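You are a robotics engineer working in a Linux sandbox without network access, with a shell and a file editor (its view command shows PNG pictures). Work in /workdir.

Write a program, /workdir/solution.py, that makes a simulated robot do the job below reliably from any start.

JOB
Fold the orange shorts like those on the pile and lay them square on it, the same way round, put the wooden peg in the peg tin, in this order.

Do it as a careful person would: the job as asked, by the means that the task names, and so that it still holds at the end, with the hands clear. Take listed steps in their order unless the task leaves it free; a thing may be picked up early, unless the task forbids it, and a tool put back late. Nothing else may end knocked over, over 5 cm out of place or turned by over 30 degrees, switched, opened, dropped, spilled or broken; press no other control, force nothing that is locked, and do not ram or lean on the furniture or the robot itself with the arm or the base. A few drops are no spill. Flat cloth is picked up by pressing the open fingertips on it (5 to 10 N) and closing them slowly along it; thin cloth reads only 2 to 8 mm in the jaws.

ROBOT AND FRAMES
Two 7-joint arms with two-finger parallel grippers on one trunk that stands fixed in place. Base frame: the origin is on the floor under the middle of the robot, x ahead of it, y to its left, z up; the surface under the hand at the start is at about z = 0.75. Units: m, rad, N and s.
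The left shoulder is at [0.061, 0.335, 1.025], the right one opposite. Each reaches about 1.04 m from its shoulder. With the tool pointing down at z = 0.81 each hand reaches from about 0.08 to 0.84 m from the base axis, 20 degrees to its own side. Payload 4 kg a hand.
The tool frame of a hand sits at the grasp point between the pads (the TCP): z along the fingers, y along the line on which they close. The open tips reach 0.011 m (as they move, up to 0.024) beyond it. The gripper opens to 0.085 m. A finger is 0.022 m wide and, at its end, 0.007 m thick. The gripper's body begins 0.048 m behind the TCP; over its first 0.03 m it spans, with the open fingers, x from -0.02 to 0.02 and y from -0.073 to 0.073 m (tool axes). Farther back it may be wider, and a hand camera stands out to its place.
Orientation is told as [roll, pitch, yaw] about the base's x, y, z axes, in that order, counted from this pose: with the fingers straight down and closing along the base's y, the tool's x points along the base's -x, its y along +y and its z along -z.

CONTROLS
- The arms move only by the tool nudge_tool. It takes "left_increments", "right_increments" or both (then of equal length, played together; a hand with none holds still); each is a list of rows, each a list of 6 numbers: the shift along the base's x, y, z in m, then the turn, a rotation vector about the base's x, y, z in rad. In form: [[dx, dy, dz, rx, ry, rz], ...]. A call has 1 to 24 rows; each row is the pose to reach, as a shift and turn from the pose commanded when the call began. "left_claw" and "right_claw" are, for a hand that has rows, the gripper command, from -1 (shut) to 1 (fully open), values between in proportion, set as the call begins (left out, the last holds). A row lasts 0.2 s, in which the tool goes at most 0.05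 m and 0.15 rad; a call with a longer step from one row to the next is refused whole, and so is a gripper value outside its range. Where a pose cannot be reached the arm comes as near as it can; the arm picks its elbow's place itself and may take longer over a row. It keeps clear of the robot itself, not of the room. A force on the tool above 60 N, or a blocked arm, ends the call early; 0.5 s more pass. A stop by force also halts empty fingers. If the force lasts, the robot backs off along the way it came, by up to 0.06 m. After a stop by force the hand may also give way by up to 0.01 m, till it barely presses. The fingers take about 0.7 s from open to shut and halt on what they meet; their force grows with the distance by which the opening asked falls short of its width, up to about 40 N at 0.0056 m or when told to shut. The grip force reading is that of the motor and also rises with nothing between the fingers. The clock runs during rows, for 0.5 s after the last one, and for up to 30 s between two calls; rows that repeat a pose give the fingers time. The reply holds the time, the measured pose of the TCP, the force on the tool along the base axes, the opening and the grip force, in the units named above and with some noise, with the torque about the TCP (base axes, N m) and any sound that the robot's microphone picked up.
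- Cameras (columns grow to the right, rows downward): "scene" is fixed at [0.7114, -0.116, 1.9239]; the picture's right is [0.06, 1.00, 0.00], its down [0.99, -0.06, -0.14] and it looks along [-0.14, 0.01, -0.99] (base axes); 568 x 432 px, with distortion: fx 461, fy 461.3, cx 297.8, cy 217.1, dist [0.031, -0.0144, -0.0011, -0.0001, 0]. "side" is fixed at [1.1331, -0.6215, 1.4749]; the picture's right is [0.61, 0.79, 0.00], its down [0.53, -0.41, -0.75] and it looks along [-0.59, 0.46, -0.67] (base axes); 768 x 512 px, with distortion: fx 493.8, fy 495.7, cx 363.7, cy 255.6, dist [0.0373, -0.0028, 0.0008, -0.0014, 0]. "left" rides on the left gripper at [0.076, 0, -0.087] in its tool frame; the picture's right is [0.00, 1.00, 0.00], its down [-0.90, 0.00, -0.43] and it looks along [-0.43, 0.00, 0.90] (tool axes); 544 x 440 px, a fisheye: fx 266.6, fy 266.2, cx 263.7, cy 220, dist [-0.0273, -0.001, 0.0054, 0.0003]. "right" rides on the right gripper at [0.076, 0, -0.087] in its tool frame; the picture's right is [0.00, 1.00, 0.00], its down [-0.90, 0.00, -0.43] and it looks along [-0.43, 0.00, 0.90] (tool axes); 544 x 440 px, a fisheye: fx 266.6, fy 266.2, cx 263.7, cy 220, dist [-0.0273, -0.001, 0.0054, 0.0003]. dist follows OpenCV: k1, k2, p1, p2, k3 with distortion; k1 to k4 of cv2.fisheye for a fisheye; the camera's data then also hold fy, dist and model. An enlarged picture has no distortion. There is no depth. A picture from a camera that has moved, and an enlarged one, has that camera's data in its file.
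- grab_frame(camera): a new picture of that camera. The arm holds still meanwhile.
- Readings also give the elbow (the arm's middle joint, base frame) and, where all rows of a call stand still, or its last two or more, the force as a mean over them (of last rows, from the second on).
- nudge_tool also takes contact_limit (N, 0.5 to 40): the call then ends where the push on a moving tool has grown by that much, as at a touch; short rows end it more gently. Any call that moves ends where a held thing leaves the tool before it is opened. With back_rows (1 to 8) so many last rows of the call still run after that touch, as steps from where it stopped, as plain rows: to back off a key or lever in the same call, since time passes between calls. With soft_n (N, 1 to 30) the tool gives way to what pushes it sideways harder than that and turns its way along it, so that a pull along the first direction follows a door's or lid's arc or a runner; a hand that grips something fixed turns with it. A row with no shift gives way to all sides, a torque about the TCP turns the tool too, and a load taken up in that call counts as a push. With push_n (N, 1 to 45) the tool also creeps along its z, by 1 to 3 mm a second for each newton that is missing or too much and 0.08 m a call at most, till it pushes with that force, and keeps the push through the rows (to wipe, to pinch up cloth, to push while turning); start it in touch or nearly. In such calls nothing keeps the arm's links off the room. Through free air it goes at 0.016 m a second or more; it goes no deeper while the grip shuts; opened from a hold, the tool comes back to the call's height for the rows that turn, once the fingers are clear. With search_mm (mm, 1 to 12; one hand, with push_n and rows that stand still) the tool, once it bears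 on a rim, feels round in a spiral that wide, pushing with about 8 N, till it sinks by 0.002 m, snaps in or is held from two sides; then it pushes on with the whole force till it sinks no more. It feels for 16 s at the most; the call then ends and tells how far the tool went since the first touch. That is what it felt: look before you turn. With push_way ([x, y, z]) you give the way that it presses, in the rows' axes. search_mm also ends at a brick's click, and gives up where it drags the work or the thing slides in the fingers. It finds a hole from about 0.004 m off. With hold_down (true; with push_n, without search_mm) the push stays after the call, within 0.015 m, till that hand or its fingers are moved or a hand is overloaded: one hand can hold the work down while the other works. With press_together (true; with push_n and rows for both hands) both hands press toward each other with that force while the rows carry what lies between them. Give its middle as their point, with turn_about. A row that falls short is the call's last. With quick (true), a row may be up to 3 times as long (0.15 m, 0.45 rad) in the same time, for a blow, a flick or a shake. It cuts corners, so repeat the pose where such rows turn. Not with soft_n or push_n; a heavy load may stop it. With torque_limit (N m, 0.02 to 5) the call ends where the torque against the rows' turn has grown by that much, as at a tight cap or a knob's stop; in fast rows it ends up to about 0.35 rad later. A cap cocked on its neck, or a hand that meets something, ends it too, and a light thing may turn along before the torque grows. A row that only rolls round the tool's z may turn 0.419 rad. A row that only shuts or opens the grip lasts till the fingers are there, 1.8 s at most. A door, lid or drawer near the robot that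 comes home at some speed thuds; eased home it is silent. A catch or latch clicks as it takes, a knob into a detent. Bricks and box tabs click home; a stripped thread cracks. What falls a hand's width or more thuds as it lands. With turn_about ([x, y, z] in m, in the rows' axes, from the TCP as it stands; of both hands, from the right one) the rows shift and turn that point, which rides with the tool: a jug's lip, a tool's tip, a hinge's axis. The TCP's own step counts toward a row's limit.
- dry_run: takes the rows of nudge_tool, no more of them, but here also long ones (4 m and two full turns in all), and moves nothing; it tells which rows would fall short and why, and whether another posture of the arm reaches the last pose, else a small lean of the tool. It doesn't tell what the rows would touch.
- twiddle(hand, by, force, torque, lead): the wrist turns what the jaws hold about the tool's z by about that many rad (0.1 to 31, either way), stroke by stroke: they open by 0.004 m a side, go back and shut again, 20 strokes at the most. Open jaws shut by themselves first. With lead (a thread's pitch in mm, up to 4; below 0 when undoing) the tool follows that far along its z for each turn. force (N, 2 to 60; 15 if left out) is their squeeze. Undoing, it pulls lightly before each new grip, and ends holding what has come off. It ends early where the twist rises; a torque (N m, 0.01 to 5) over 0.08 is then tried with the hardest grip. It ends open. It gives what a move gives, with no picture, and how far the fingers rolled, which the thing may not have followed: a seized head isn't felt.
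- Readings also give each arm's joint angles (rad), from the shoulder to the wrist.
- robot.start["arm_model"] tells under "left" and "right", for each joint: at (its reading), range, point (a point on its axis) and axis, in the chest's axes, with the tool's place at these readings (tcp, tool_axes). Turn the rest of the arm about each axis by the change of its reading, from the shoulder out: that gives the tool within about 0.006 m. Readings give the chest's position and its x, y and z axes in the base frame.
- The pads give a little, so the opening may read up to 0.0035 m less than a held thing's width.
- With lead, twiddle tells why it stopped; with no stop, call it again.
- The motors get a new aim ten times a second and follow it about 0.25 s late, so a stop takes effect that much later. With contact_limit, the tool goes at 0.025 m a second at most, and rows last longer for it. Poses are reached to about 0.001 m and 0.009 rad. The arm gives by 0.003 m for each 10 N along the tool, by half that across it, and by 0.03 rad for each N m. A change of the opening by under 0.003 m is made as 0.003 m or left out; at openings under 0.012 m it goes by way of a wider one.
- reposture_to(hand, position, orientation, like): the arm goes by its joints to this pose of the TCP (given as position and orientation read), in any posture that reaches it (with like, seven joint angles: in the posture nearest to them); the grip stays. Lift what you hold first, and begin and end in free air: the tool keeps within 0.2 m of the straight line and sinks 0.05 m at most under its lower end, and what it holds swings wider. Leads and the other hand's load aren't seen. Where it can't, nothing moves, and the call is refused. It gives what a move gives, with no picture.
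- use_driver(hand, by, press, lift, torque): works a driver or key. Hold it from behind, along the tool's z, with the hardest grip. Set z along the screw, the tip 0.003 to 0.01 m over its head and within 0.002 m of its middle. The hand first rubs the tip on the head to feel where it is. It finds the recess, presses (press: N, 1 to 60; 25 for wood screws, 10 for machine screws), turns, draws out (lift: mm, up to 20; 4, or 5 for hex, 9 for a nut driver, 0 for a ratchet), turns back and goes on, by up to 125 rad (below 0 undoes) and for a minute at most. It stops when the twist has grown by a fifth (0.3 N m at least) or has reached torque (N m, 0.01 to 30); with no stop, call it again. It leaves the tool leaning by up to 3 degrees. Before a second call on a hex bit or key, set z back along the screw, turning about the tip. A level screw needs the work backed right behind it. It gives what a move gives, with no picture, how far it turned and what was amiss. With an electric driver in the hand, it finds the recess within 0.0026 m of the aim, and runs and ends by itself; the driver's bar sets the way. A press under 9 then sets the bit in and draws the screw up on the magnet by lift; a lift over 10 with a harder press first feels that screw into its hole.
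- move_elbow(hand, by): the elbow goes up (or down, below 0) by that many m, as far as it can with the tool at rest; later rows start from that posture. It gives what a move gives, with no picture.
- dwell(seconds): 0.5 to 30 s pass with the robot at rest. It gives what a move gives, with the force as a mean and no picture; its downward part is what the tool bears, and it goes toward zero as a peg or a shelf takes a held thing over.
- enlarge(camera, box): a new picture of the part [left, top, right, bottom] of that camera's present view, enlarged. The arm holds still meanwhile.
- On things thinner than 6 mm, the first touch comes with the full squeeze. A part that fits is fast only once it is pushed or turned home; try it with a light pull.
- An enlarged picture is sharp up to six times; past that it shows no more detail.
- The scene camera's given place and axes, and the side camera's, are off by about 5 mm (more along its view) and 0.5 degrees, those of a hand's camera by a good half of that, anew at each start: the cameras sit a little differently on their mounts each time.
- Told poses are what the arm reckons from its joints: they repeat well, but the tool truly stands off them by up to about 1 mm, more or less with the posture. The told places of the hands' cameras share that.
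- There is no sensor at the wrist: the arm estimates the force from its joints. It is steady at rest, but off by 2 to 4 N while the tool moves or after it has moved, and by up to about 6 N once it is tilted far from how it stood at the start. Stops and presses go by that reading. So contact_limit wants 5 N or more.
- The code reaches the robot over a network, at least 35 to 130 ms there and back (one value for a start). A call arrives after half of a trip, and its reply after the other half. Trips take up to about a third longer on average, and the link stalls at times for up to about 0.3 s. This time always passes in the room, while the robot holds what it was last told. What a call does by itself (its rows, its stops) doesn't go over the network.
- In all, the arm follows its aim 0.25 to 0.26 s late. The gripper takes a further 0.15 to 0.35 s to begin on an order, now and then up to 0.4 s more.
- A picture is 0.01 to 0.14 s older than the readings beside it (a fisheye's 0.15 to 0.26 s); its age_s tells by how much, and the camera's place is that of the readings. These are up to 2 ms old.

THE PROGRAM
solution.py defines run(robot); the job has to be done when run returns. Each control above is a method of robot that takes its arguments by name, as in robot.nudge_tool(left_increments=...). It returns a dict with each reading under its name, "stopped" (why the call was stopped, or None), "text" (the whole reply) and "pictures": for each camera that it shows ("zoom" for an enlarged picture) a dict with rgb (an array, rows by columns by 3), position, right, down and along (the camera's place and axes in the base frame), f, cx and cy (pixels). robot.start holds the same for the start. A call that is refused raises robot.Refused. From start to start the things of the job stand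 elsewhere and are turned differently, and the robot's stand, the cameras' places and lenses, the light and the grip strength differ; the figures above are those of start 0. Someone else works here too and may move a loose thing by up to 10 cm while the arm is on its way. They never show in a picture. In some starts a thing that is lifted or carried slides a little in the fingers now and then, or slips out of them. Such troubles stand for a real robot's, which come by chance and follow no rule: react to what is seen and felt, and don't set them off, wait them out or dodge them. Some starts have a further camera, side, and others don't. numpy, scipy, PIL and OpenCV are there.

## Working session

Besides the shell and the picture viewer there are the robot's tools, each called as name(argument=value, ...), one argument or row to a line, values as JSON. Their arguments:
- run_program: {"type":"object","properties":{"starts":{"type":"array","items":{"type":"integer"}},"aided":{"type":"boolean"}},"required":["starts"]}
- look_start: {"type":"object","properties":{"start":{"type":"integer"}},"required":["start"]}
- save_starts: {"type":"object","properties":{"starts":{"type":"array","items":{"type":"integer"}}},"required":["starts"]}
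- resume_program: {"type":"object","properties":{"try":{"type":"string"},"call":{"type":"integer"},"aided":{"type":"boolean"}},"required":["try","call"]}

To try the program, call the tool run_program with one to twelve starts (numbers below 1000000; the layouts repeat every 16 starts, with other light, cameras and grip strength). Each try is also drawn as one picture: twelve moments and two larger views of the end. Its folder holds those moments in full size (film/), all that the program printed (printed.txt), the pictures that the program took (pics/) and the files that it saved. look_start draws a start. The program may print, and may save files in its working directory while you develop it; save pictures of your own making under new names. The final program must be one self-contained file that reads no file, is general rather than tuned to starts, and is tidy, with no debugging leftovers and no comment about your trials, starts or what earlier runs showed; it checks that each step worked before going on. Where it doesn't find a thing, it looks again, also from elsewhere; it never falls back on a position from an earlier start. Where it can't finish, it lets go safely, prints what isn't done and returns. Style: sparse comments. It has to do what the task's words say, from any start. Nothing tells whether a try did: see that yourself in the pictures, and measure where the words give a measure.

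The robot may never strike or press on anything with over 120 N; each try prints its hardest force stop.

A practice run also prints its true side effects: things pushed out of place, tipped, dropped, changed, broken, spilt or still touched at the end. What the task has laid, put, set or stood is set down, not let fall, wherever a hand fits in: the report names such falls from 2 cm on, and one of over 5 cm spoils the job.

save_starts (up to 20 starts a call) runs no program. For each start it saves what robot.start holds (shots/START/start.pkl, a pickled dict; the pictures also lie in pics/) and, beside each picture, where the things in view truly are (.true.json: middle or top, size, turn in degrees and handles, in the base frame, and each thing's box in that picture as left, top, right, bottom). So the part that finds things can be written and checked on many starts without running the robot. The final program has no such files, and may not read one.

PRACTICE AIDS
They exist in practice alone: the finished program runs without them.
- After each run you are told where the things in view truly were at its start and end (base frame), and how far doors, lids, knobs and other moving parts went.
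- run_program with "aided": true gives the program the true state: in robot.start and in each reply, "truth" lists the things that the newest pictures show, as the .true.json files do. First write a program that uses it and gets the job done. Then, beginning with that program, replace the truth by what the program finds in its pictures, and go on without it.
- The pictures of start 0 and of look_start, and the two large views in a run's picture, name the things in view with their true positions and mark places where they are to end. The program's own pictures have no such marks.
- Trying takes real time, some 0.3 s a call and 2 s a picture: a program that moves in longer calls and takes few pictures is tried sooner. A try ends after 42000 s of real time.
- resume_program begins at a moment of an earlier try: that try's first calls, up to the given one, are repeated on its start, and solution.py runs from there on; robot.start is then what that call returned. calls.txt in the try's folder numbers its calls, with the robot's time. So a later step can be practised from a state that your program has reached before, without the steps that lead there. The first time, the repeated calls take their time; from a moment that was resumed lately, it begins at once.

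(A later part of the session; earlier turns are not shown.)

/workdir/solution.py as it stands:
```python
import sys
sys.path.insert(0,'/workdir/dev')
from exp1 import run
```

```bash
cd /workdir; ls dev dev/parts runs | head -100; wc -l dev/parts/*.py dev/exp1.py; cat dev/build.py
```

```text
dev:
__pycache__
base.py
big.py
build.py
crop.py
dry.py
exp1.py
fake.py
fake2.py
fake3.py
kin.py
looks.py
meas.py
parts
parts_009
parts_012
parts_015
piles.py
sheet.py
snaps.py
sol.py
solution_009.py
t1.py
t10.py
t11.py
t12.py
t13.py
t14.py
t15.py
t16.py
t17.py
t18.py
t2.py
t3.py
t4.py
t5.py
t6.py
t7.py
t8.py
t9.py
zo.py

dev/parts:
a_geom.py
b_see.py
c_rig.py
d_job.py
x_dev.py

runs:
002_start9
003_start0
004_start0
005_start6
006_start2
006_start4
006_start9
007_start0
007_start1
007_start10
007_start13
007_start14
007_start3
007_start4
007_start7
008_start1
008_start10
008_start11
008_start5
008_start6
008_start7
008_start8
008_start9
009_start0
009_start1
009_start10
009_start11
009_start13
009_start2
009_start3
009_start4
009_start6
009_start7
009_start8
009_start9
010_start4
011_start11
012_start0
012_start1
012_start10
012_start11
012_start2
012_start3
012_start4
012_start5
012_start6
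012_start7
012_start8
012_start9
  234 dev/parts/a_geom.py
  283 dev/parts/b_see.py
  129 dev/parts/c_rig.py
  599 dev/parts/d_job.py
    7 dev/parts/x_dev.py
  110 dev/exp1.py
 1362 total
import sys,re,glob
src=''.join(open(f).read() for f in sorted(glob.glob('/workdir/dev/parts/*.py')))
open('/workdir/dev/sol.py','w').write(src)
if 'final' in sys.argv:
    src=''.join(l for l in src.splitlines(True) if not l.rstrip().endswith('#D'))
    src=re.sub(r'\n{4,}','\n\n\n',src).rstrip()+'\n'
if 'dry' in sys.argv:
    src="import sys\nsys.path.insert(0,'/workdir/dev')\nfrom dry import run\n"
open('/workdir/solution.py','w').write(src)
print(len(src.splitlines()),'lines')
```

```bash
cd /workdir; cat dev/parts/a_geom.py dev/parts/b_see.py
```

```text
"""Spread the orange shorts, fold them like those on the pile, lay them on it, and put the peg in the tin."""
import time  #D
import pickle  #D
import cv2
import numpy as np
from scipy.ndimage import map_coordinates
from scipy.spatial.transform import Rotation

PI = np.pi
HANDS = ("left", "right")
SIDE = {"left": 1.0, "right": -1.0}
OTHER = {"left": "right", "right": "left"}
DOWN = np.diag([-1.0, 1.0, -1.0])
UP = np.array([0.0, 0.0, 1.0])
TABLE = 0.75
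UPPER, FORE, PALM = 0.4207, 0.3144, 0.3095
LIMIT = np.array([3.054, 2.199, 3.054, 2.53, 3.054, 2.042, 3.054])
SHOULDER = {h: np.array([0.06, 0.33 * SIDE[h], 1.025]) for h in HANDS}

# The flat shorts: u runs from the waistband to the hems, v across; one half is waist, hip, hem, inseam, crotch.
HALF = np.array([[0, 0], [0, 0.187], [0.04, 0.188], [0.1, 0.224], [0.16, 0.25], [0.28, 0.277], [0.31, 0.292],
                 [0.46, 0.3], [0.465, 0.055], [0.275, 0]])
WHOLE = np.vstack([HALF[1:], HALF[-2:0:-1] * [1, -1]])
WAIST = HALF[1]
CROSS_FOLD = 0.272
RIDGE = {"left": 0.03, "right": 0.25}
# Folded shorts: origin where the two folds meet, first axis along the lengthwise fold to the waistband.
FOLDED = np.array([[0.003, 0], [0.268, 0], [0.263, -0.188], [0.225, -0.191], [0.195, -0.21], [0.193, -0.283],
                   [0.181, -0.298], [0.03, -0.282], [-0.003, -0.265]])
PILE_TOP = TABLE + 0.032
BOX = np.array([[1, 1], [1, -1], [-1, -1], [-1, 1]])
TIN, PEG = BOX * [0.05, 0.038], BOX * [0.036, 0.009]

RES = 0.0025
ORIGIN = np.array([0.18, -0.9])
GRID = ORIGIN + RES * np.stack(np.meshgrid(np.arange(372), np.arange(720), indexing="ij"), -1)


class Trouble(Exception):
    """A step did not go as planned."""


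def log(*a):  #D
    with open("log.txt", "a") as f:  #D
        print(*a, file=f)  #D
#D
#D
def rotv(v):
    return Rotation.from_rotvec(v).as_matrix()


def turn_between(a, b):
    return Rotation.from_matrix(b @ a.T).as_rotvec()


def norm(v):
    return float(np.linalg.norm(v))


def lacking(have, want):
    return np.maximum(want - have, 0) ** 2


def unit(v):
    return np.asarray(v, float) / max(norm(v), 1e-9)


def wrap(a):
    return (a + PI) % (2 * PI) - PI


def heading(v):
    return float(np.arctan2(v[1], v[0]))


def way(a):
    return np.array([np.cos(a), np.sin(a)])


def at(p, z):
    return np.array([p[0], p[1], z])


def place(pose, pts):
    """Points given in the frame pose = (x, y, angle), in the base frame."""
    c, s = way(pose[2])
    return np.asarray(pts, float) @ np.array([[c, s], [-s, c]]) + pose[:2]


def local(pose, pts):
    c, s = way(pose[2])
    return (np.asarray(pts, float) - pose[:2]) @ np.array([[c, -s], [s, c]])


def along(line, step=0.015, closed=False):
    line = np.vstack([line, line[:1]]) if closed else np.asarray(line)
    s = np.r_[0, np.cumsum(np.linalg.norm(np.diff(line, axis=0), axis=1))]
    t = np.linspace(0, s[-1], int(s[-1] / step) + 2)
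    return np.stack([np.interp(t, s, c) for c in line.T], 1)


def frame(q):
    """Axes of a tool at the pose q = (x, y, z, yaw, lean toward x, lean toward y)."""
    return rotv([q[5], -q[4], 0]) @ rotv([0, 0, q[3]]) @ DOWN


def pose(p, z, yaw=PI, lean=(0, 0)):
    return np.r_[p[0], p[1], z, yaw, lean]


def raised(q, dz):
    return q + [0, 0, dz, 0, 0, 0]


def shifted(q, xy):
    return q + np.r_[xy[:2], 0, 0, 0, 0]


def natural_yaw(hand, p):
    return PI + heading(np.asarray(p)[:2] - SHOULDER[hand][:2])


def over(p, height, yaw=PI):
    """The pose from which a hand's camera has p, height below it, in the clear part of its view."""
    return pose(np.asarray(p)[:2] + 0.067 * way(yaw), TABLE + height - 0.095, yaw, -0.1 * way(yaw))


def parked(hand):
    return pose((0.45, 0.55 * SIDE[hand]), 1.12)


def tip_length(gap):
    return float(np.sqrt(0.0572 ** 2 - (gap / 2 - 0.006) ** 2) - 0.0329)


def zyz(m):
    return (np.arctan2(m[:, 1, 2], m[:, 0, 2]), np.arccos(np.clip(m[:, 2, 2], -1, 1)),
            np.arctan2(m[:, 2, 1], -m[:, 2, 0]))


def wrist(q):
    return q[:3] - PALM * frame(q)[:, 2]


def posture(hand, goal):
    """Room left to the joint limits, joint angles and elbow of an arm whose tool is at goal."""
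    s, r = SIDE[hand], frame(goal)
    w = wrist(goal) - SHOULDER[hand]
    slack = (UPPER + FORE - 0.008 - norm(w)) * 8
    d = np.clip(norm(w), 0.12, UPPER + FORE - 0.002)
    u = unit(w)
    q4 = np.arccos((d * d - UPPER ** 2 - FORE ** 2) / (2 * UPPER * FORE))
    a = np.arccos((d * d + UPPER ** 2 - FORE ** 2) / (2 * UPPER * d))
    up = unit(np.array([-0.3, 0, 1]) - u * (u @ [-0.3, 0, 1]))
    psi = np.linspace(-1.2, 1.2, 25)
    e = np.cos(psi)[:, None] * up + np.sin(psi)[:, None] * np.cross(u, up)
    z = np.cos(a) * u + np.sin(a) * e
    y = np.cross(e, u)
    upper = np.stack([np.cross(y, z), y, z], 2)
    a1, q2, a3 = zyz(upper)
    a5, q6, a7 = zyz((upper @ rotv([0, q4, 0])).transpose(0, 2, 1) @ r @ np.diag([-1.0, -1, 1]))
    q = np.stack([-s * a1, q2, s * a3, q4 + 0 * q2, s * a5, q6, s * a7], 1)
    flip = q.copy()
    flip[:, 4], flip[:, 5], flip[:, 6] = wrap(q[:, 4] + PI), -q6, wrap(q[:, 6] + PI)
    q = np.where((np.abs(q[:, 4]) > 2.2)[:, None], flip, q)
    room = np.minimum((LIMIT - np.abs(q)).min(1), slack)
    k = np.argmax(np.minimum(room, 0.4) - 0.1 * psi ** 2)
    return room[k], q[k], SHOULDER[hand] + UPPER * z[k]


def room_at(hand, q):
    beyond = norm(wrist(q) - SHOULDER[hand]) - UPPER - FORE
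    return -0.064 - 8 * beyond if beyond > 0 else posture(hand, q)[0]


def ease(hand, q):
    """q, leant toward or away from the shoulder by as little as makes it reachable."""
    out = q[:2] - SHOULDER[hand][:2]
    leans = np.arange(0, 1.6, 0.06) if norm(wrist(q) - SHOULDER[hand]) > 0.33 else -np.arange(0, 0.9, 0.06)
    best = None
    for a in leans:
        leant = q + np.r_[0, 0, 0, 0, a * unit(out)]
        room = room_at(hand, leant)
        if room >= 0.09:
            return leant
        if best is None or room > best[0]:
            best = room, leant
    return best[1]


def arm_gap(poses):
    """Least distance between the middle lines of the two arms."""
    a, b = (along([SHOULDER[h], posture(h, q)[2], wrist(q), q[:3]], 0.03) for h, q in poses.items())
    return np.linalg.norm(a[:, None] - b, axis=2).min()


def apart(poses):
    """The poses, eased, with the tools leant by as little as keeps the two arms clear of each other."""
    poses = {h: ease(h, q) for h, q in poses.items()}
    while len(poses) == 2 and arm_gap(poses) < 0.18:
        leant = [(h, q + np.r_[0, 0, 0, 0, 0.1 * way(a)]) for h, q in poses.items() for a in np.arange(8) * PI / 4]
        best = max(({**poses, h: q} for h, q in leant if room_at(h, q) > 0.07), key=arm_gap, default=poses)
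        if arm_gap(best) < arm_gap(poses) + 0.004:
            break
        poses = best
    return poses


def touching(p, z, yaw, lean, gap):
    """The pose whose fingertips, level and gap apart, touch the height z around p."""
    reach, side = tip_length(gap), np.sign(lean)
    back = reach * np.sin(lean) - 0.005 * side * min(1.0, abs(lean) / 0.3)
    return pose(p - back * way(yaw), z + reach * np.cos(lean) + 0.011 * abs(np.sin(lean)), yaw, lean * way(yaw))


def roomiest(spots, yaws, z, gaps):
    """Poses for both hands to touch their spots, leant so that the arms are clear of each other."""
    options = []
    for h in HANDS:
        poses = [touching(spots[h], z, yaws[h], lean, gaps[h]) for lean in np.arange(-0.9, 0.91, 0.1)]
        options.append([q for q in poses if min(room_at(h, q), room_at(h, raised(q, 0.03))) > 0.09])
    pairs = [dict(left=a, right=b) for a in options[0] for b in options[1]]
    if not pairs:
        raise Trouble("the cloth is out of reach")
    return max(pairs, key=lambda g: min(arm_gap(g), 0.2) - 0.04 * sum(norm(q[4:]) ** 2 for q in g.values()))


def least_lean(hand, p, z, yaw, gap, most=0.7):
    side = np.sign(way(yaw) @ (p - SHOULDER[hand][:2]))
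    for lean in np.arange(0, most + 0.01, 0.05):
        q = touching(p, z, yaw, side * lean, gap)
        if room_at(hand, raised(q, 0.04)) > 0.09 and room_at(hand, q) > 0.09:
            return q
    return None


class Picture:
    def __init__(self, pic):
        self.rgb = np.asarray(pic["rgb"])
        self.p = np.array(pic["position"], float)
        self.r = np.array([pic["right"], pic["down"], pic["along"]], float)
        self.f = np.array([pic["f"], pic.get("fy", pic["f"])], float)
        self.c = np.array([pic["cx"], pic["cy"]], float)

    def flat(self, xy=GRID, z=TABLE):
        """The picture laid on the plane z, and where it shows that plane rather than the fingers."""
        v = ((np.dstack([xy, np.full(xy.shape[:2], z)]) - self.p) @ self.r.T).astype(np.float32)
        tan = v[..., :2] / np.maximum(v[..., 2:], 1e-3)
        uv = (tan * self.f + self.c).astype(np.float32)
        step = np.linalg.norm(xy[0, 1] - xy[0, 0]) * self.f[0] / (self.p[2] - z)
        rgb = cv2.GaussianBlur(self.rgb, (0, 0), 0.35 * step) if step > 1.5 else self.rgb
        rgb = cv2.remap(rgb, uv[..., 0], uv[..., 1], cv2.INTER_LINEAR)
        inside = ((uv > 1) & (uv < np.array(self.rgb.shape[1::-1]) - 2)).all(-1)
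        across, down = np.abs(tan[..., 0]), tan[..., 1]
        fingers = (down > 0.7) | (down > 0.12) & (across > 0.27) & (across < 0.45 + 1.1 * down)
        return rgb, inside & ~fingers


def grow(mask, n):
    return cv2.dilate(mask.astype(np.uint8), cv2.getStructuringElement(cv2.MORPH_ELLIPSE, (2 * n + 1,) * 2)) > 0


def shrink(mask, n):
    return ~grow(~mask, n)


def blobs(mask):
    n, labels, stats, _ = cv2.connectedComponentsWithStats(mask.astype(np.uint8))
    return [labels == k + 1 for k in np.argsort(-stats[1:, 4])[:12]]


def solid(mask):
    """The largest blob, with its small holes filled."""
    if not mask.any():
        return mask
    mask = blobs(mask)[0]
    for hole in blobs(~mask)[1:]:
        if hole.sum() * RES ** 2 < 0.001:
            mask |= hole
    return mask


def chroma(rgb):
    c = np.log(cv2.GaussianBlur(rgb.astype(np.float32), (0, 0), 0.6) + 4)
    return c[..., 0] - c[..., 1], c[..., 1] - c[..., 2], c[..., 1]


def tint(rgb):
    """Colour against that of the table's wood: log red/green and log green/blue."""
    rg, gb, light = chroma(rgb)
    wood = (light > 4.4) & (gb > 0.15) & (gb < 0.6) & (rg > 0.02) & (rg < 0.33) & (rgb[..., 0] < 253)
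    if wood.sum() < 200:
        return rg - 0.2, gb - 0.38
    return rg - np.median(rg[wood]), gb - np.median(gb[wood])


def is_orange(rgb):
    rg, gb = tint(rgb)
    return (rg - 0.6 * gb > 0.11) & (rg > 0.09) & (gb > -0.14) & (rgb[..., 0] > 35)


def is_green(rgb):
    rg, gb = tint(rgb)
    return (rg < -0.17) & (gb > -0.2) & (rgb[..., 1] > 30)


def is_blue(rgb):
    rg, gb = tint(rgb)
    return (rg + gb < -0.85) & (rgb[..., 2] > 40)


def agreed(views, test):
    """Where the colour test holds in every view that shows the place."""
    yes, no = np.zeros((2,) + GRID.shape[:2], bool)
    for rgb, valid in views:
        mask = test(rgb)
        yes |= mask & valid
        no |= ~mask & valid
    return grow(shrink(yes & ~no, 1), 1)


def cell(pts):
    return (np.asarray(pts) - ORIGIN) / RES


def paint(outline):
    mask = np.zeros(GRID.shape[:2], np.uint8)
    return cv2.fillPoly(mask, [np.round(cell(outline)[:, ::-1] * 16).astype(np.int32)], 1, shift=4) > 0


def distance(mask):
    """Signed distance to the mask's edge in m, below 0 inside it."""
    inner, outer = (cv2.distanceTransform(m.astype(np.uint8), cv2.DIST_L2, 5) for m in (mask, ~mask))
    return RES * np.where(mask, 0.5 - inner, outer - 0.5)


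def sample(field, pts):
    return map_coordinates(field, np.moveaxis(cell(pts), -1, 0), order=1, mode="nearest")


def placed(poses, pts):
    c, s = np.cos(poses[:, 2:]), np.sin(poses[:, 2:])
    return np.stack([poses[:, :1] + c * pts[:, 0] - s * pts[:, 1], poses[:, 1:2] + s * pts[:, 0] + c * pts[:, 1]], -1)


def fit(dist, edge, poses, inner=None, scale=0.01):
    """The pose that best lays the edge points on a blob's edge (and the inner ones inside it), and its misfit, 0 to 1."""
    poses = np.array(poses, float)
    pts = edge if inner is None else np.vstack([edge, inner])
    free = np.arange(len(pts)) >= len(edge)
    slopes = np.gradient(cv2.GaussianBlur(dist, (0, 0), 1.5), RES)
    for s in np.geomspace(4 * scale, scale, 14):
        p = placed(poses, pts)
        r = sample(dist, p)
        gx, gy = (sample(g, p) for g in slopes)
        arm = p - poses[:, None, :2]
        jac = np.stack([gx, gy, gy * arm[..., 0] - gx * arm[..., 1]], -1)
        w = np.where(free & (r < 0), 0, 1 / (1 + (r / s) ** 2) ** 2)
        normal = np.einsum("npi,np,npj->nij", jac, w, jac) + np.diag([0.05, 0.05, 0.005])
        poses -= np.linalg.solve(normal, np.einsum("npi,np->ni", jac, w * r)[..., None])[..., 0]
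    r = sample(dist, placed(poses, pts))
    r = np.where(free, np.maximum(r, 0), r)
    misfit = (r * r / (r * r + scale * scale)).sum(1) / len(edge)
    k = np.argmin(misfit)
    return np.r_[poses[k, :2], wrap(poses[k, 2])], float(misfit[k])


def fit_shape(mask, shape, angles=np.arange(0, 2 * PI, PI / 12)):
    edge = along(shape, closed=True)
    middle = GRID[mask].mean(0)
    poses = [np.r_[middle - place(np.array([0, 0, a]), edge.mean(0)), a] for a in angles]
    return fit(distance(mask), edge, poses)


def strays(mask, outline):
    """How far the blob falls short of the outline at the worst, and how far it sticks out of it."""
    return float(sample(distance(mask), along(outline, 0.01, closed=True)).max()), float(distance(paint(outline))[mask].max())


class Tip:
    """A corner of the cloth's outline; cover is the share of a disc around it that the cloth fills."""

    def __init__(self, p, inward, cover):
        self.p, self.inward, self.cover = p, inward, cover
        self.kind = None


def tips(mask, radius=0.04):
    n = int(radius / RES)
    i, j = np.mgrid[-n:n + 1, -n:n + 1]
    disc = (i * i + j * j <= n * n).astype(np.float32)
    disc /= disc.sum()
    rim = max(cv2.findContours(mask.astype(np.uint8), cv2.RETR_EXTERNAL, cv2.CHAIN_APPROX_NONE)[0], key=len)[:, 0]
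    rim = rim[:, 1], rim[:, 0]
    cover, di, dj = (cv2.filter2D(mask.astype(np.float32), -1, disc * np.float32(w))[rim] for w in (1, i, j))
    found = []
    for k in np.argsort(cover):
        if cover[k] > 0.47:
            break
        if all(norm(GRID[rim][k] - t.p) > radius for t in found):
            found.append(Tip(GRID[rim][k], unit([di[k], dj[k]]), float(cover[k])))
    return found


class Cloth:
    """The outline of the shorts on the table, from one or two views."""

    def __init__(self, views, within=None):
        seen = [is_orange(rgb) & valid for rgb, valid in views]
        anywhere = np.any(seen, 0) if within is None else np.any(seen, 0) & within
        dists = [distance(solid(grow(shrink(anywhere & (own | ~valid), 1), 1))) for own, (_, valid) in zip(seen, views)]
        self.dist = np.maximum(np.mean(dists, 0), np.max(dists, 0) - 0.002)
        self.mask = solid(self.dist < 0)
        self.area = self.mask.sum() * RES ** 2
        if self.area < 0.01:
            raise Trouble("the shorts are not in view")
        self.rim = GRID[self.mask & ~shrink(self.mask, 1)]
        self.middle = GRID[self.mask].mean(0)
        self.tips = tips(self.mask)

    def corner(self, near, outward, radius=0.06):
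        """The point of the outline around near that juts out farthest."""
        gaps = np.linalg.norm(self.rim - near, axis=1)
        rim = self.rim[gaps <= max(radius, gaps.min())]
        return Tip(rim[np.argmax(rim @ outward)], -outward, 0.25)

    def waist(self, near):
        """The pose of the waistband, if it lies along the outline near that pose, and the misfit."""
        starts = [near + [dx, dy, da] for dx in (0, 0.08) for dy in (-0.04, 0, 0.04) for da in (-0.15, 0.15)]
        edge = along([[0.16, 0.232], WAIST, WAIST * [1, -1], [0.16, -0.232]])
        inner = [[u, v] for u in (0.06, 0.14, 0.22) for v in (-0.16, -0.08, 0, 0.08, 0.16)] + [[0.3, -0.2], [0.3, 0.2]]
        return fit(self.dist, edge, starts, np.array(inner), 0.014)

    def between_legs(self, lie):
        """The bare table between the legs, from the crotch on, as rows of u, middle and width."""
        across = np.arange(-0.14, 0.14, 0.002)
        rows = []
        for u in np.arange(0.22, 0.52, 0.005):
            bare = sample(self.dist, place(lie, np.c_[np.full(len(across), u), across])) > 0
            if not bare.any():
                rows = []
                continue
            runs = np.cumsum(~bare)
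            nearest = np.argmin(np.where(bare, np.abs(across - (rows[-1][1] if rows else 0)), 1))
            run = across[bare & (runs == runs[nearest])]
            if run[0] == across[0] or run[-1] == across[-1]:
                break
            rows.append((u, run.mean(), run[-1] - run[0] + 0.002))
        return np.reshape(rows, (-1, 3))


def box_of(pts):
    """Middle, length, width and direction of the tightest rectangle around the points."""
    middle, (a, b), angle = cv2.minAreaRect(np.float32(pts * 1000))
    return np.array(middle) / 1000, max(a, b) / 1000, min(a, b) / 1000, np.radians(angle) + (PI / 2 if a < b else 0)


def patch(middle, half, res):
    steps = np.arange(-half, half, res)
    return middle[:2] + np.stack(np.meshgrid(steps, steps, indexing="ij"), -1)


def shift_between(a, b, most=25):
    """By how many cells the detail of picture a has moved in picture b; None if that is unclear."""
    a, b = (np.log(rgb[..., 1].astype(np.float32) + 10) for rgb in (a, b))
    a, b = (cv2.GaussianBlur(v, (0, 0), 1) - cv2.GaussianBlur(v, (0, 0), 3) for v in (a, b))
    match = cv2.matchTemplate(b, a[most:-most, most:-most], cv2.TM_CCOEFF_NORMED)
    peak = np.array(np.unravel_index(np.argmax(match), match.shape))
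    rivals = match.copy()
    rivals[max(peak[0] - 4, 0):peak[0] + 5, max(peak[1] - 4, 0):peak[1] + 5] = 0
    log("MATCH %.2f rival %.2f" % (match.max(), rivals.max()), peak - most)  #D
    return peak - most if match.max() > max(0.3, rivals.max() + 0.03) else None


def peg_shapes(picture, middle, half):
    """Peg-sized spots of sharp detail on the soft grain of the wood: (score, middle, direction), best first."""
    xy = patch(middle, half, 0.001)
    rgb, valid = picture.flat(xy, TABLE + 0.007)
    dark = rgb[..., 0] < 0.7 * np.median(rgb[..., 0][valid])
    valid &= ~grow(shrink(is_orange(rgb) | is_blue(rgb) | is_green(rgb) & dark, 4), 14)
    light = np.log(rgb[..., 1].astype(np.float32) + 10)
    sharp = np.abs(cv2.GaussianBlur(light, (0, 0), 0.8) - cv2.GaussianBlur(light, (0, 0), 2.0))
    sharp = cv2.GaussianBlur(sharp, (0, 0), 2.0) * shrink(valid, 6)
    if not sharp.any():
        return []
    floor = np.median(sharp[sharp > 0])
    found = []
    for blob in blobs(shrink(grow(sharp > 3 * floor, 3), 3)):
        core = blob & (sharp > 0.4 * np.percentile(sharp[blob], 95))
        centre, length, width, angle = box_of(xy[core])
        if 0.055 < length < 0.1 and 0.008 < width < 0.04:
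            found.append((float(sharp[core].mean() / floor), centre, angle))
    return sorted(found, key=lambda f: -f[0])


def tin_in(picture, xy=GRID):
    rgb, valid = picture.flat(xy, TABLE + 0.028)
    for blob in blobs(grow(is_blue(rgb) & valid & (xy[..., 0] > 0.22), 1)):
        middle, length, width, angle = box_of(xy[blob])
        if 0.085 < length < 0.125 and 0.06 < width < 0.1:
            return np.r_[middle, angle]
    return None


def peg_in(picture, tin):
    """The pose of the peg if it shows against the tin, and whether it lies within its walls."""
    xy = patch(tin, 0.07, 0.001)
    rgb, _ = picture.flat(xy, TABLE + 0.02)
    rg, gb = tint(rgb)
    room = (TIN[0] - np.abs(local(tin, xy))).min(-1)
    wood = grow(shrink((rg + gb > -0.45) & (room > 0.001), 2), 2)
    for blob in blobs(wood):
        middle, length, width, angle = box_of(xy[blob])
        if length > 0.04 and room[blob].max() > 0.015:
            log("  blob %.3f %.3f room %.4f" % (length, width, room[blob].min()))  #D
            return np.r_[middle, angle], length > 0.055 and room[blob].min() > 0.003
    return None, False
```

```bash
cd /workdir; cat dev/parts/c_rig.py
```

```text
class Rig:
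    """The arms, grippers and hand cameras."""

    def __init__(self, robot):
        self.robot = robot
        self.last = robot.start
        self.camera_off = {h: np.zeros(2) for h in HANDS}
        self.truth = None  #D

    def call(self, control, **args):
        try:
            return getattr(self.robot, control)(**args)
        except self.robot.Refused as refusal:
            raise Trouble(str(refusal)) from None

    def place(self, h):
        return np.array(self.last[h + "_position"], float)

    def axes(self, h):
        return Rotation.from_euler("xyz", self.last[h + "_orientation"]).as_matrix() @ DOWN

    def pose(self, h):
        p, r = self.place(h), self.axes(h)
        lean = unit(r[:2, 2]) * np.arccos(np.clip(-r[2, 2], -1, 1))
        upright = rotv([-lean[1], lean[0], 0]) @ r @ DOWN
        middle = natural_yaw(h, p)
        return np.r_[p, middle + wrap(heading(upright[:, 0]) - middle), lean]

    def width(self, h):
        return self.last[h + "_gripper_width"]

    def rows(self, h, path):
        p0, r0 = self.place(h), self.axes(h)
        p, r, rows = p0, r0, []
        for q in path:
            shift, turn = q[:3] - p, turn_between(r, frame(q))
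            p = p + shift * min(1.0, 0.049 / max(norm(shift), 1e-9))
            r = rotv(turn * min(1.0, 0.147 / max(norm(turn), 1e-9))) @ r
            rows.append([float(v) for v in np.r_[p - p0, turn_between(r0, r)]])
        return rows

    def play(self, paths, gaps=None, **options):
        """Runs the paths, a pose a row; gaps are the openings to set as they begin."""
        count = len(next(iter(paths.values())))
        calls = -(-count // 24)
        for k in range(calls):
            part = {h: path[k * count // calls:(k + 1) * count // calls] for h, path in paths.items()}
            args = {h + "_increments": self.rows(h, path) for h, path in part.items()}
            if gaps and k == 0:
                args.update({h + "_claw": float(np.clip(g / 0.0425 - 1, -1, 1)) for h, g in gaps.items()})
            t0 = time.time()  #D
            self.last = self.call("nudge_tool", **args, **options)
            self.note("n%d %s" % (len(part[next(iter(part))]), "".join(o[0] for o in options)), t0)  #D
            if self.last["stopped"]:
                if "contact_limit" in options and "left the tool" not in self.last["stopped"]:
                    return True
                raise Trouble(self.last["stopped"])
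            if not options and any(norm(self.place(h) - path[-1][:3]) > 0.03 for h, path in part.items()):
                raise Trouble("a hand fell short")
        return False

    def go(self, goals, speed=0.045, gaps=None, rest=0, **options):
        """Moves through the poses, leaning the tools where reach asks for it. True if a touch ended it."""
        ways = {h: np.atleast_2d(g) for h, g in goals.items()}
        paths = {h: [] for h in ways}
        now = {h: self.pose(h) for h in ways}
        for k in range(len(next(iter(ways.values())))):
            n = 1 + int(max(max(norm(w[k, :3] - now[h][:3]) / 0.1, abs(w[k, 3] - now[h][3]) / 0.5) for h, w in ways.items()))
            knots = [{h: now[h] + t * (w[k] - now[h]) for h, w in ways.items()} for t in np.arange(1, n + 1) / n]
            knots = [now] + [{h: ease(h, q) for h, q in poses.items()} if options else apart(poses) for poses in knots]
            knots = {h: np.array([poses[h] for poses in knots]) for h in ways}
            effort = np.max([[max(norm(b[:3] - a[:3]) / speed, norm(turn_between(frame(a), frame(b))) / 0.135, 1e-3)
                              for a, b in zip(q, q[1:])] for q in knots.values()], axis=0)
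            marks = np.r_[0, np.cumsum(effort)]
            steps = np.linspace(0, marks[-1], int(np.ceil(marks[-1] - 0.05)) + 1 + (marks[-1] <= 0.05))[1:]
            for h, q in knots.items():
                paths[h] += list(np.stack([np.interp(steps, marks, c) for c in q.T], 1))
                now[h] = q[-1]
        return self.play({h: path + [now[h]] * rest for h, path in paths.items()}, gaps, **options)

    def stay(self, gaps, rows=1, **options):
        self.play({h: [self.pose(h)] * rows for h in gaps}, gaps, **options)

    def repose(self, h, q):
        t0 = time.time()  #D
        self.last = self.call(
            "reposture_to", hand=h, position=[float(v) for v in q[:3]], like=[float(v) for v in posture(h, q)[1]],
            orientation=[float(v) for v in Rotation.from_matrix(frame(q) @ DOWN).as_euler("xyz")])
        self.note("repose", t0)  #D

    def zoom(self, h, pts=None, margin=0.03, z=TABLE):
        """An enlarged picture of the points on the table, or of all that the hand's camera has ahead of it."""
        box = [60, 0, 467, 300]
        if pts is not None:
            pts = np.atleast_2d(pts)[:, :2]
            pts = np.vstack([pts + margin * way(a) for a in np.arange(8) * PI / 4])
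            v = (np.c_[pts, np.full(len(pts), z)] - self.place(h)) @ self.axes(h) - [0.076, 0, -0.087]
            v = v @ np.array([[0, 1, 0], [-0.9, 0, -0.43], [-0.43, 0, 0.9]]).T
            off = np.linalg.norm(v[:, :2], axis=1, keepdims=True) + 1e-9
            angle = np.arctan2(off, v[:, 2:])
            uv = 266.5 * v[:, :2] / off * angle * (1 - 0.027 * angle ** 2) + [263.7, 220]
            low = np.clip(uv.min(0), 0, [500, 396])
            box = np.r_[low, np.clip(uv.max(0), low + 40, [543, 439])]
        reply = self.call("enlarge", camera=h, box=[int(b) for b in box])
        self.truth = next((t for t in reply.get("truth") or [] if "own_corners" in t), self.truth)  #D
        picture = Picture(reply["pictures"]["zoom"])
        picture.p[:2] -= place(np.r_[0, 0, self.pose(h)[3]], self.camera_off[h])
        return picture

    def align_cameras(self, spots):
        """Views a spot with each hand turned either way: the shift between the views tells how its camera is off."""
        views, turns = {h: [] for h in spots}, {h: [] for h in spots}
        for turn in (-1.3, 1.3):
            self.go({h: over(p, 0.5, natural_yaw(h, p) + turn) for h, p in spots.items()})
            for h, p in spots.items():
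                views[h].append(self.zoom(h, p, 0.21).flat(patch(p, 0.145, 0.001), TABLE + 0.01)[0])
                turns[h].append(rotv(self.pose(h)[3] * UP)[:2, :2])
        for h in spots:
            shift = shift_between(*views[h])
            cv2.imwrite("align_%s.png" % h, np.hstack(views[h])[..., ::-1])  #D
            if shift is not None:
                self.camera_off[h] += np.linalg.solve(turns[h][1] - turns[h][0], 0.001 * shift)
        log("ALIGN", self.camera_off)  #D
#D
    def note(self, what, t0):  #D
        extra = [l[:150] for l in self.last["text"].split("\n") if l and not l.startswith(("clock", "left_", "right_", "chest")) and "joints allow" not in l and "mean force" not in l]  #D
        log("  %s %.0fs t%.1f" % (what, time.time() - t0, self.last["clock"]), *["%s %s w%.1f F%.0f q%.1f,%.1f" % (h[0], " ".join("%.3f" % v for v in self.place(h)), 1000 * self.width(h), norm(self.last[h + "_ft_force"]), *self.last[h + "_joint angles"][:2]) for h in HANDS], *extra)  #D
```

```bash
cd /workdir; sed -n 1,330p dev/parts/d_job.py
```

```text
class Job:
    def __init__(self, robot):
        self.rig = Rig(robot)
        self.pile = self.tin = self.peg = None
        self.site = self.half_site = None
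        self.moves, self.left_at, self.missed = ["none"], [], []
        self.shots = 0  #D
        self.variant = VARIANT(robot)  #D

    # Looking

    def look_at_cloth(self):
        rig = self.rig
        for y in 0.4 * self.site[1] + np.array([0, -0.25, 0.25]):
            poses = {h: pose((0.53, y + 0.14 * SIDE[h]), 1.26, PI, (0.27, 0)) for h in HANDS}
            rig.go(poses, gaps=dict.fromkeys(HANDS, 0.085))
            if self.unwind():
                rig.go(poses)
            wide = [rig.zoom(h) for h in HANDS]
            views = [p.flat() for p in wide]
            if agreed(views, is_orange).sum() * RES ** 2 > 0.01:
                break
        self.follow_tin(wide[0])
        rough = Cloth(views)
        pictures = [rig.zoom(h, rough.rim[::5], 0.04) for h in HANDS]
        cloth = Cloth([p.flat(z=TABLE + 0.003) for p in pictures], grow(rough.mask, 16))
        self.shots += 1  #D
        t = self.rig.truth  #D
        log("LOOK %d area %.3f" % (self.shots, cloth.area), t and ([np.round(c, 3).tolist() for c in t["own_corners"]], t["neck"], t["lies_open"], t["top_z"]))  #D
        pickle.dump(dict(mask=np.packbits(cloth.mask), truth=t, pics=[vars(p) for p in pictures], site=self.site, pile=self.pile, tin=self.tin, peg=self.peg, moves=self.moves, left_at=self.left_at, half_site=self.half_site, off=rig.camera_off), open("look%02d.pkl" % self.shots, "wb"))  #D
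        return cloth

    def viewpoints(self, h, near, height):
        """Takes the hand to places to look from: first over the thing's last place, then over the table at large."""
        spots = [] if near is None else [(np.asarray(near)[:2], height)]
        spots += [(np.array([x, y * SIDE[h]]), 0.55) for x, y in ((0.47, 0.35), (0.72, 0.35), (0.6, 0.0), (0.42, 0.5))]
        for spot, z in spots:
            self.rig.go({h: over(spot, z), OTHER[h]: parked(OTHER[h])}, gaps=dict.fromkeys(HANDS, 0.085))
            yield spot

    def find_pile(self):
        near = None if self.pile is None else place(self.pile, FOLDED).mean(0)
        for spot in self.viewpoints("right", near, 0.5):
            picture = self.rig.zoom("right", spot, 0.26, PILE_TOP) if spot is near else self.rig.zoom("right")
            green = solid(agreed([picture.flat(z=PILE_TOP)], is_green) & (GRID[..., 0] > 0.24))
            if green.sum() * RES ** 2 < 0.03:
                continue
            found, misfit = fit_shape(green, FOLDED)
            log("PILE", found.round(3), round(misfit, 2))  #D
            if misfit < 0.35:
                self.pile = found
                self.pile_dist = distance(paint(place(found, FOLDED))) - 0.008
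                return
        raise Trouble("the pile is not in view")

    def find_tin(self):
        for spot in self.viewpoints("left", self.tin, 0.35):
            found = tin_in(self.rig.zoom("left"))
            if found is not None:
                picture = self.rig.zoom("left", found[:2], 0.09)
                found = tin_in(picture, patch(found, 0.09, 0.001))
            if found is not None:
                log("TIN", found.round(3))  #D
                self.tin = found
                return picture
        raise Trouble("the tin is not in view")

    def find_peg(self):
        for spot in self.viewpoints("left", self.peg, 0.4):
            close = self.peg is not None and norm(spot - self.peg[:2]) < 1e-6
            spots = [spot] if close else [spot + [0.05, dy] for dy in (-0.1, 0.1)]
            found = [f for p in spots for f in peg_shapes(self.rig.zoom("left", p, 0.18), p, 0.18)]
            if found:
                self.peg = np.hstack(max(found, key=lambda f: f[0])[1:])
                log("PEG", self.peg.round(3), [round(f[0]) for f in found])  #D
                return
        raise Trouble("the peg is not in view")

    def follow_tin(self, picture):
        found = tin_in(picture)
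        if found is not None and (self.tin is None or norm(found[:2] - self.tin[:2]) > 0.03):
            log("TIN MOVED", found.round(3))  #D
            self.tin = found
            self.choose_sites()

    def survey(self):
        self.park()
        self.find_pile()
        for find in (self.find_peg, self.find_tin):
            try:
                find()
            except Trouble:
                continue
        marks = dict(left=(0.5, 0.3) if self.peg is None else self.peg[:2], right=place(self.pile, [0.22, -0.1]))
        self.rig.align_cameras({h: np.array([np.clip(p[0], 0.5, 0.62), p[1]]) for h, p in marks.items()})
        self.choose_sites()

    def crowding(self, poses, shape, weights):
        """How badly the shape, at each of the poses, crowds the pile, the tin and the peg."""
        area = paint(shape + [0.5, 0])
        inner = GRID[::10, ::10][area[::10, ::10]] - [0.5, 0]
        pts = placed(poses, np.vstack([along(shape, 0.03, closed=True), inner]))
        cost = weights[0] * lacking(sample(self.pile_dist, pts).min(1), 0.025)
        for thing, outline, margin, weight in ((self.tin, TIN, 0.04, weights[1]), (self.peg, PEG, 0.025, weights[2])):
            if thing is not None:
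                cost += weight * lacking(sample(distance(paint(place(thing, outline))), pts).min(1), margin)
        return cost + 8 * lacking(pts[..., 0].min(1), 0.31) + 8 * lacking(0.94, pts[..., 0].max(1))

    def choose_sites(self):
        """Where to spread the shorts, waistband near, and where to lay them halved, waistband to the left."""
        def grid(xs, ys, angles):
            return np.array([(x, y, a) for x in np.arange(*xs, 0.015) for y in np.arange(*ys, 0.015)
                             for a in np.radians(np.arange(*angles, 5))])

        def reach(poses, p, h):
            return np.linalg.norm(placed(poses, np.array([p]))[:, 0] - SHOULDER[h][:2], axis=1)

        poses = grid((0.31, 0.48), (-0.15, 0.2), (-20, 11))
        far = reach(poses, (0.43, 0), "right")
        cost = self.crowding(poses, WHOLE, (0.5, 6, 0.1)) + 0.01 * poses[:, 2] ** 2
        cost += 0.1 * lacking(0.74, far) + 5 * lacking(0.85, far)
        self.site = poses[np.argmin(cost)]
        log("SITE", self.site.round(3), "cost %.5f" % cost.min())  #D
        poses = grid((0.42, 0.86), (0.05, 0.55), (-140, -84))
        far = reach(poses, (CROSS_FOLD, 0.25), "right")
        cost = self.crowding(poses, HALF, (2, 6, 1)) + 0.002 * (poses[:, 2] + 2.1) ** 2
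        cost += 0.3 * lacking(0.7, far) + 2 * lacking(0.8, far) + 2 * lacking(0.95, reach(poses, (0.02, 0.38), "left"))
        xs = placed(poses, np.array([[0.4, 0.4], [0.44, 0.05]]))[..., 0]
        cost += 2 * lacking(0.96, xs[:, 0]) + 0.05 * lacking(xs[:, 1], 0.42)
        self.half_site = poses[np.argmin(cost)]
        log("SITE2", self.half_site.round(3), "cost %.5f" % cost.min())  #D

    # Taking and leaving cloth

    def park(self):
        for h in HANDS:
            self.rig.repose(h, parked(h))

    def unwind(self):
        """Brings an arm whose shoulder has wound itself round back to its usual posture."""
        wound = [h for h in HANDS if np.abs(self.rig.last[h + "_joint angles"])[[0, 2]].max() > 1.5]
        for h in wound:
            self.rig.repose(h, parked(h))
        return wound

    def floor(self, p):
        """The height that the fingertips must stay above to open at p."""
        by_tin = self.tin is not None and norm(p[:2] - self.tin[:2]) < 0.085
        return PILE_TOP - 0.008 if by_tin or sample(self.pile_dist, p[None, :2])[0] < 0.035 else TABLE

    def grip_on(self, h, tip, cloth, closing=None, end=None, gap=0.045):
        """The best (cost, pose) to pinch at a tip, the fingers closing about along closing; end is (place, turn) ahead."""
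        want = heading(tip.inward) if closing is None else heading(closing) - PI / 2
        middle = natural_yaw(h, tip.p)
        options = []
        for yaw in middle + wrap(want + np.radians(np.arange(0, 360, 15)) - middle):
            cost = (0.2 if closing is None else 0.6) * abs(wrap(2 * (yaw - want))) / 2 + 0.08 * abs(yaw - middle)
            if end is not None:
                cost += 0.8 * max(abs(yaw + end[1] - natural_yaw(h, end[0])) - 2.0, 0)
            if abs(yaw - middle) < 2.2:
                options.append((cost, yaw))
        spots = patch(tip.p, 0.07, 0.002).reshape(-1, 2)
        spots = spots[np.argsort(np.linalg.norm(spots - tip.p, axis=1))]
        for p in self.missed:
            spots = spots[np.linalg.norm(spots - p, axis=1) > 0.02]
        best = None
        for cost, yaw in sorted(options):
            if best and cost >= best[0]:
                break
            fingers = np.outer([1, -1], way(yaw + PI / 2)) * (gap / 2 + 0.003)
            on_cloth = sample(cloth.dist, spots[:, None] + fingers).max(1) < -0.007
            beside = sample(self.pile_dist, spots[:, None] + 1.4 * fingers)
            level = (beside.max(1) < -0.015) | (beside.min(1) > 0.012)
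            if not (on_cloth & level).any():
                continue
            k = np.argmax(on_cloth & level)
            q = least_lean(h, spots[k], PILE_TOP if beside[k].max() < 0 else TABLE, yaw, gap)
            if q is not None:
                cost += norm(q[4:]) + 10 * max(norm(spots[k] - tip.p) - 0.04, 0)
                best = (cost, q) if best is None or cost < best[0] else best
        return best

    def pair(self, left, right, cloth, closing=None, gap=0.045):
        turn = -wrap(heading(left.p - right.p) - PI / 2)
        grips = {h: self.grip_on(h, t, cloth, closing, ((0.6, 0.2 * SIDE[h]), turn), gap) for h, t in zip(HANDS, (left, right))}
        if None in grips.values() or abs(turn) > 1.9:
            return None
        grips = {h: g[1] for h, g in grips.items()}
        log("PAIR gap %.3f" % arm_gap(grips), left.p.round(2), right.p.round(2), *[g.round(3) for g in grips.values()])  #D
        return grips if arm_gap(grips) > 0.15 else None

    def press(self, grips, gaps, clear, force=6):
        """Sets the fingertips on the cloth, feeling for it from clear above."""
        rig = self.rig
        ways = {h: [parked(h)] * 3 for h in HANDS}
        for h, q in grips.items():
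            start = rig.place(h)
            ways[h] = [pose(start + 0.6 * (q[:3] - start), max(start[2] - 0.2, 0.98), q[3], q[4:]),
                       raised(q, clear + 0.06), raised(q, clear)]
        rig.go(ways, gaps=gaps)
        rig.go({h: raised(q, -0.001) for h, q in grips.items()}, contact_limit=6)
        rig.play({h: [rig.pose(h)] for h in grips}, push_n=force)

    def pinch(self, grips, gaps, clear=0.04, force=6):
        """Presses the open fingertips on the cloth and shuts them."""
        rig = self.rig
        self.missed += [q[:2] for q in grips.values()]
        self.press(grips, gaps, clear, force)
        rig.stay(dict.fromkeys(grips, 0.0), rows=2, push_n=force)
        log("HELD", *["%.1f" % (1000 * rig.width(h)) for h in grips])  #D
        self.check_held(grips)
        if len(grips) == 2:
            self.twist = {h: grips[h][3] - self.bar()[3] for h in HANDS}

    def check_held(self, hands, least=0.001):
        if any(self.rig.width(h) < least for h in hands):
            raise Trouble("the cloth is not in the fingers")

    def release(self, hands, brush=(0, 0), gap=0.04):
        rig = self.rig
        self.left_at = [rig.place(h)[:2] for h in hands]
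        rig.stay(dict.fromkeys(hands, gap))
        ways = {}
        for h in hands:
            q = shifted(rig.pose(h), np.asarray(brush))
            back = np.r_[frame(q)[:, 2], 0, 0, 0]
            ways[h] = [q, q - 0.03 * back, raised(q, 0.06) - 0.05 * back]
        rig.go(ways, speed=0.03)

    def let_go(self):
        """Lays whatever the hands still hold on the free part of the table, opens them and draws them back."""
        rig = self.rig
        holding = [h for h in HANDS if 0.001 < rig.width(h) < 0.02 and rig.place(h)[2] > 0.88]
        for attempt in range(3):
            try:
                if attempt == 0 and len(holding) == 1:
                    h = OTHER[holding[0]]
                    rig.go({h: [raised(rig.pose(h), 0.03), parked(h)]}, gaps={h: 0.04})
                    self.lay_strip(holding[0])
                elif attempt < 2 and holding:
                    rig.go({h: pose((0.74, self.site[1] + 0.12 * SIDE[h]), 0.85, rig.pose(h)[3]) for h in HANDS})
                    self.release(HANDS)
                    self.left_at = []
                else:
                    rig.stay(dict.fromkeys(HANDS, 0.04))
                holding = []
                rig.go({h: raised(rig.pose(h), max(1.0 - rig.place(h)[2], 0)) for h in HANDS})
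                return self.park()
            except Trouble:
                continue

    def bar(self):
        """The line between the hands: middle, direction, length."""
        left, right = self.rig.place("left"), self.rig.place("right")
        return np.r_[(left + right) / 2, PI / 2 + wrap(heading(left - right) - PI / 2), norm(left - right)]

    def carry(self, bars, splay=0.0, **options):
        """Takes the line between the hands through the bars, the tools turning with it; a sixth figure leans them back."""
        now = np.r_[self.bar(), 0]
        ways = {h: [] for h in HANDS}
        for goal in bars:
            goal = np.r_[goal, 0][:6]
            steps = 1 + int(abs(goal[3] - now[3]) / 0.4)
            for b in np.linspace(now, goal, steps + 1)[1:]:
                for h in HANDS:
                    out = b[:2] + SIDE[h] * b[4] / 2 * way(b[3]) - SHOULDER[h][:2]
                    b[:2] -= unit(out) * max(norm(out) - np.sqrt(1.0 - (b[2] - 1.025) ** 2), 0)
                for h in HANDS:
                    p = b[:2] + SIDE[h] * b[4] / 2 * way(b[3])
                    middle = natural_yaw(h, p)
                    yaw = np.clip(b[3] + self.twist[h], middle - 2.45, middle + 2.45)
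                    ways[h].append(pose(p, b[2], yaw, b[5] * way(b[3] - PI / 2) - SIDE[h] * splay * way(b[3])))
            now = goal
        self.rig.go(ways, **options)
        self.check_held(HANDS)

    def stretch(self, most):
        """Draws the hands apart until the cloth is taut; gives their distance."""
        rig = self.rig
        line = rig.place("left") - rig.place("right")
        step = unit(line[:2]) * max(most - norm(line), 0.002) / 2
        taut = rig.go({h: shifted(rig.pose(h), SIDE[h] * step) for h in HANDS}, speed=0.02, contact_limit=5)
        self.check_held(HANDS)
        log("SPAN %.3f from %.3f" % (self.bar()[4], norm(line)), taut)  #D
        return self.bar()[4] - 0.012 * taut

    def lay(self, end, angle, span, hang, drag, inward=True, floor=TABLE, lean=0.0, height=0.04, splay=0.0):
        """Lets the cloth, which hangs by (most, least), touch down and draws it out till the held edge is at end."""
        back = way(angle - PI / 2) * (1 if inward else -1)

        def bar(d, z, lean=0.0):
            return np.r_[end + d * back, floor + z, angle, span, lean]

        most, least = hang
        first = most + drag + 0.05
        self.carry([bar(first - 0.12, most + 0.06)], splay)
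        self.carry([bar(first, most + 0.04), bar(least + drag - 0.02, least - 0.03), bar(least - 0.08, least - 0.065),
                    bar(0.05, height + 0.035, lean), bar(0, height, lean)], splay)

    # Spreading

    def lift_span(self, cloth, z, span):
        now = self.bar()
        first = now[:2] + 0.7 * (cloth.middle - now[:2])
        self.carry([[min(first[0], 0.72), 0.8 * first[1], 1.1, (now[3] + PI / 2) / 2, min(now[4], span)],
                    [0.68, self.site[1], z, PI / 2, span]])

    def lay_strip(self, h):
        """Hangs the shorts from one hand and lays them out in a strip across the far part of the table."""
        rig, s = self.rig, SIDE[h]
        pile = place(self.pile, FOLDED)
        x = float(np.clip(pile[:, 0].max() + 0.14, 0.8, 0.85))
        y = max(0.48 * s, pile[:, 1].min() + 0.03)
        top, q = np.array([0.52, y - 0.52 * s]), rig.pose(h)
        rig.go({h: [pose(q[:2] + 0.3 * (top - q[:2]), max(q[2], 1.15), q[3]), pose(top, 1.47, natural_yaw(h, top))]}, rest=2)
        self.check_held([h])
        way_down = (((x - 0.02, y - 0.58 * s), 1.3), ((x, y - 0.36 * s), 1.15), ((x, y), 0.8))
        rig.go({h: [pose(p, z, natural_yaw(h, p)) for p, z in way_down]})
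        self.release([h])

    def lay_by_ends(self, grips, cloth):
        """Hangs the shorts from two far corners and lays them out toward the far edge."""
        self.pinch(grips, dict.fromkeys(HANDS, 0.045))
        span = min(self.bar()[4], 0.64)
        if self.variant["slack"]:  #D
            self.lift_span(cloth, 1.4, 0.35)  #D
            self.carry([[0.68, self.site[1], 1.33, PI / 2, span]])  #D
        else:  #D
```

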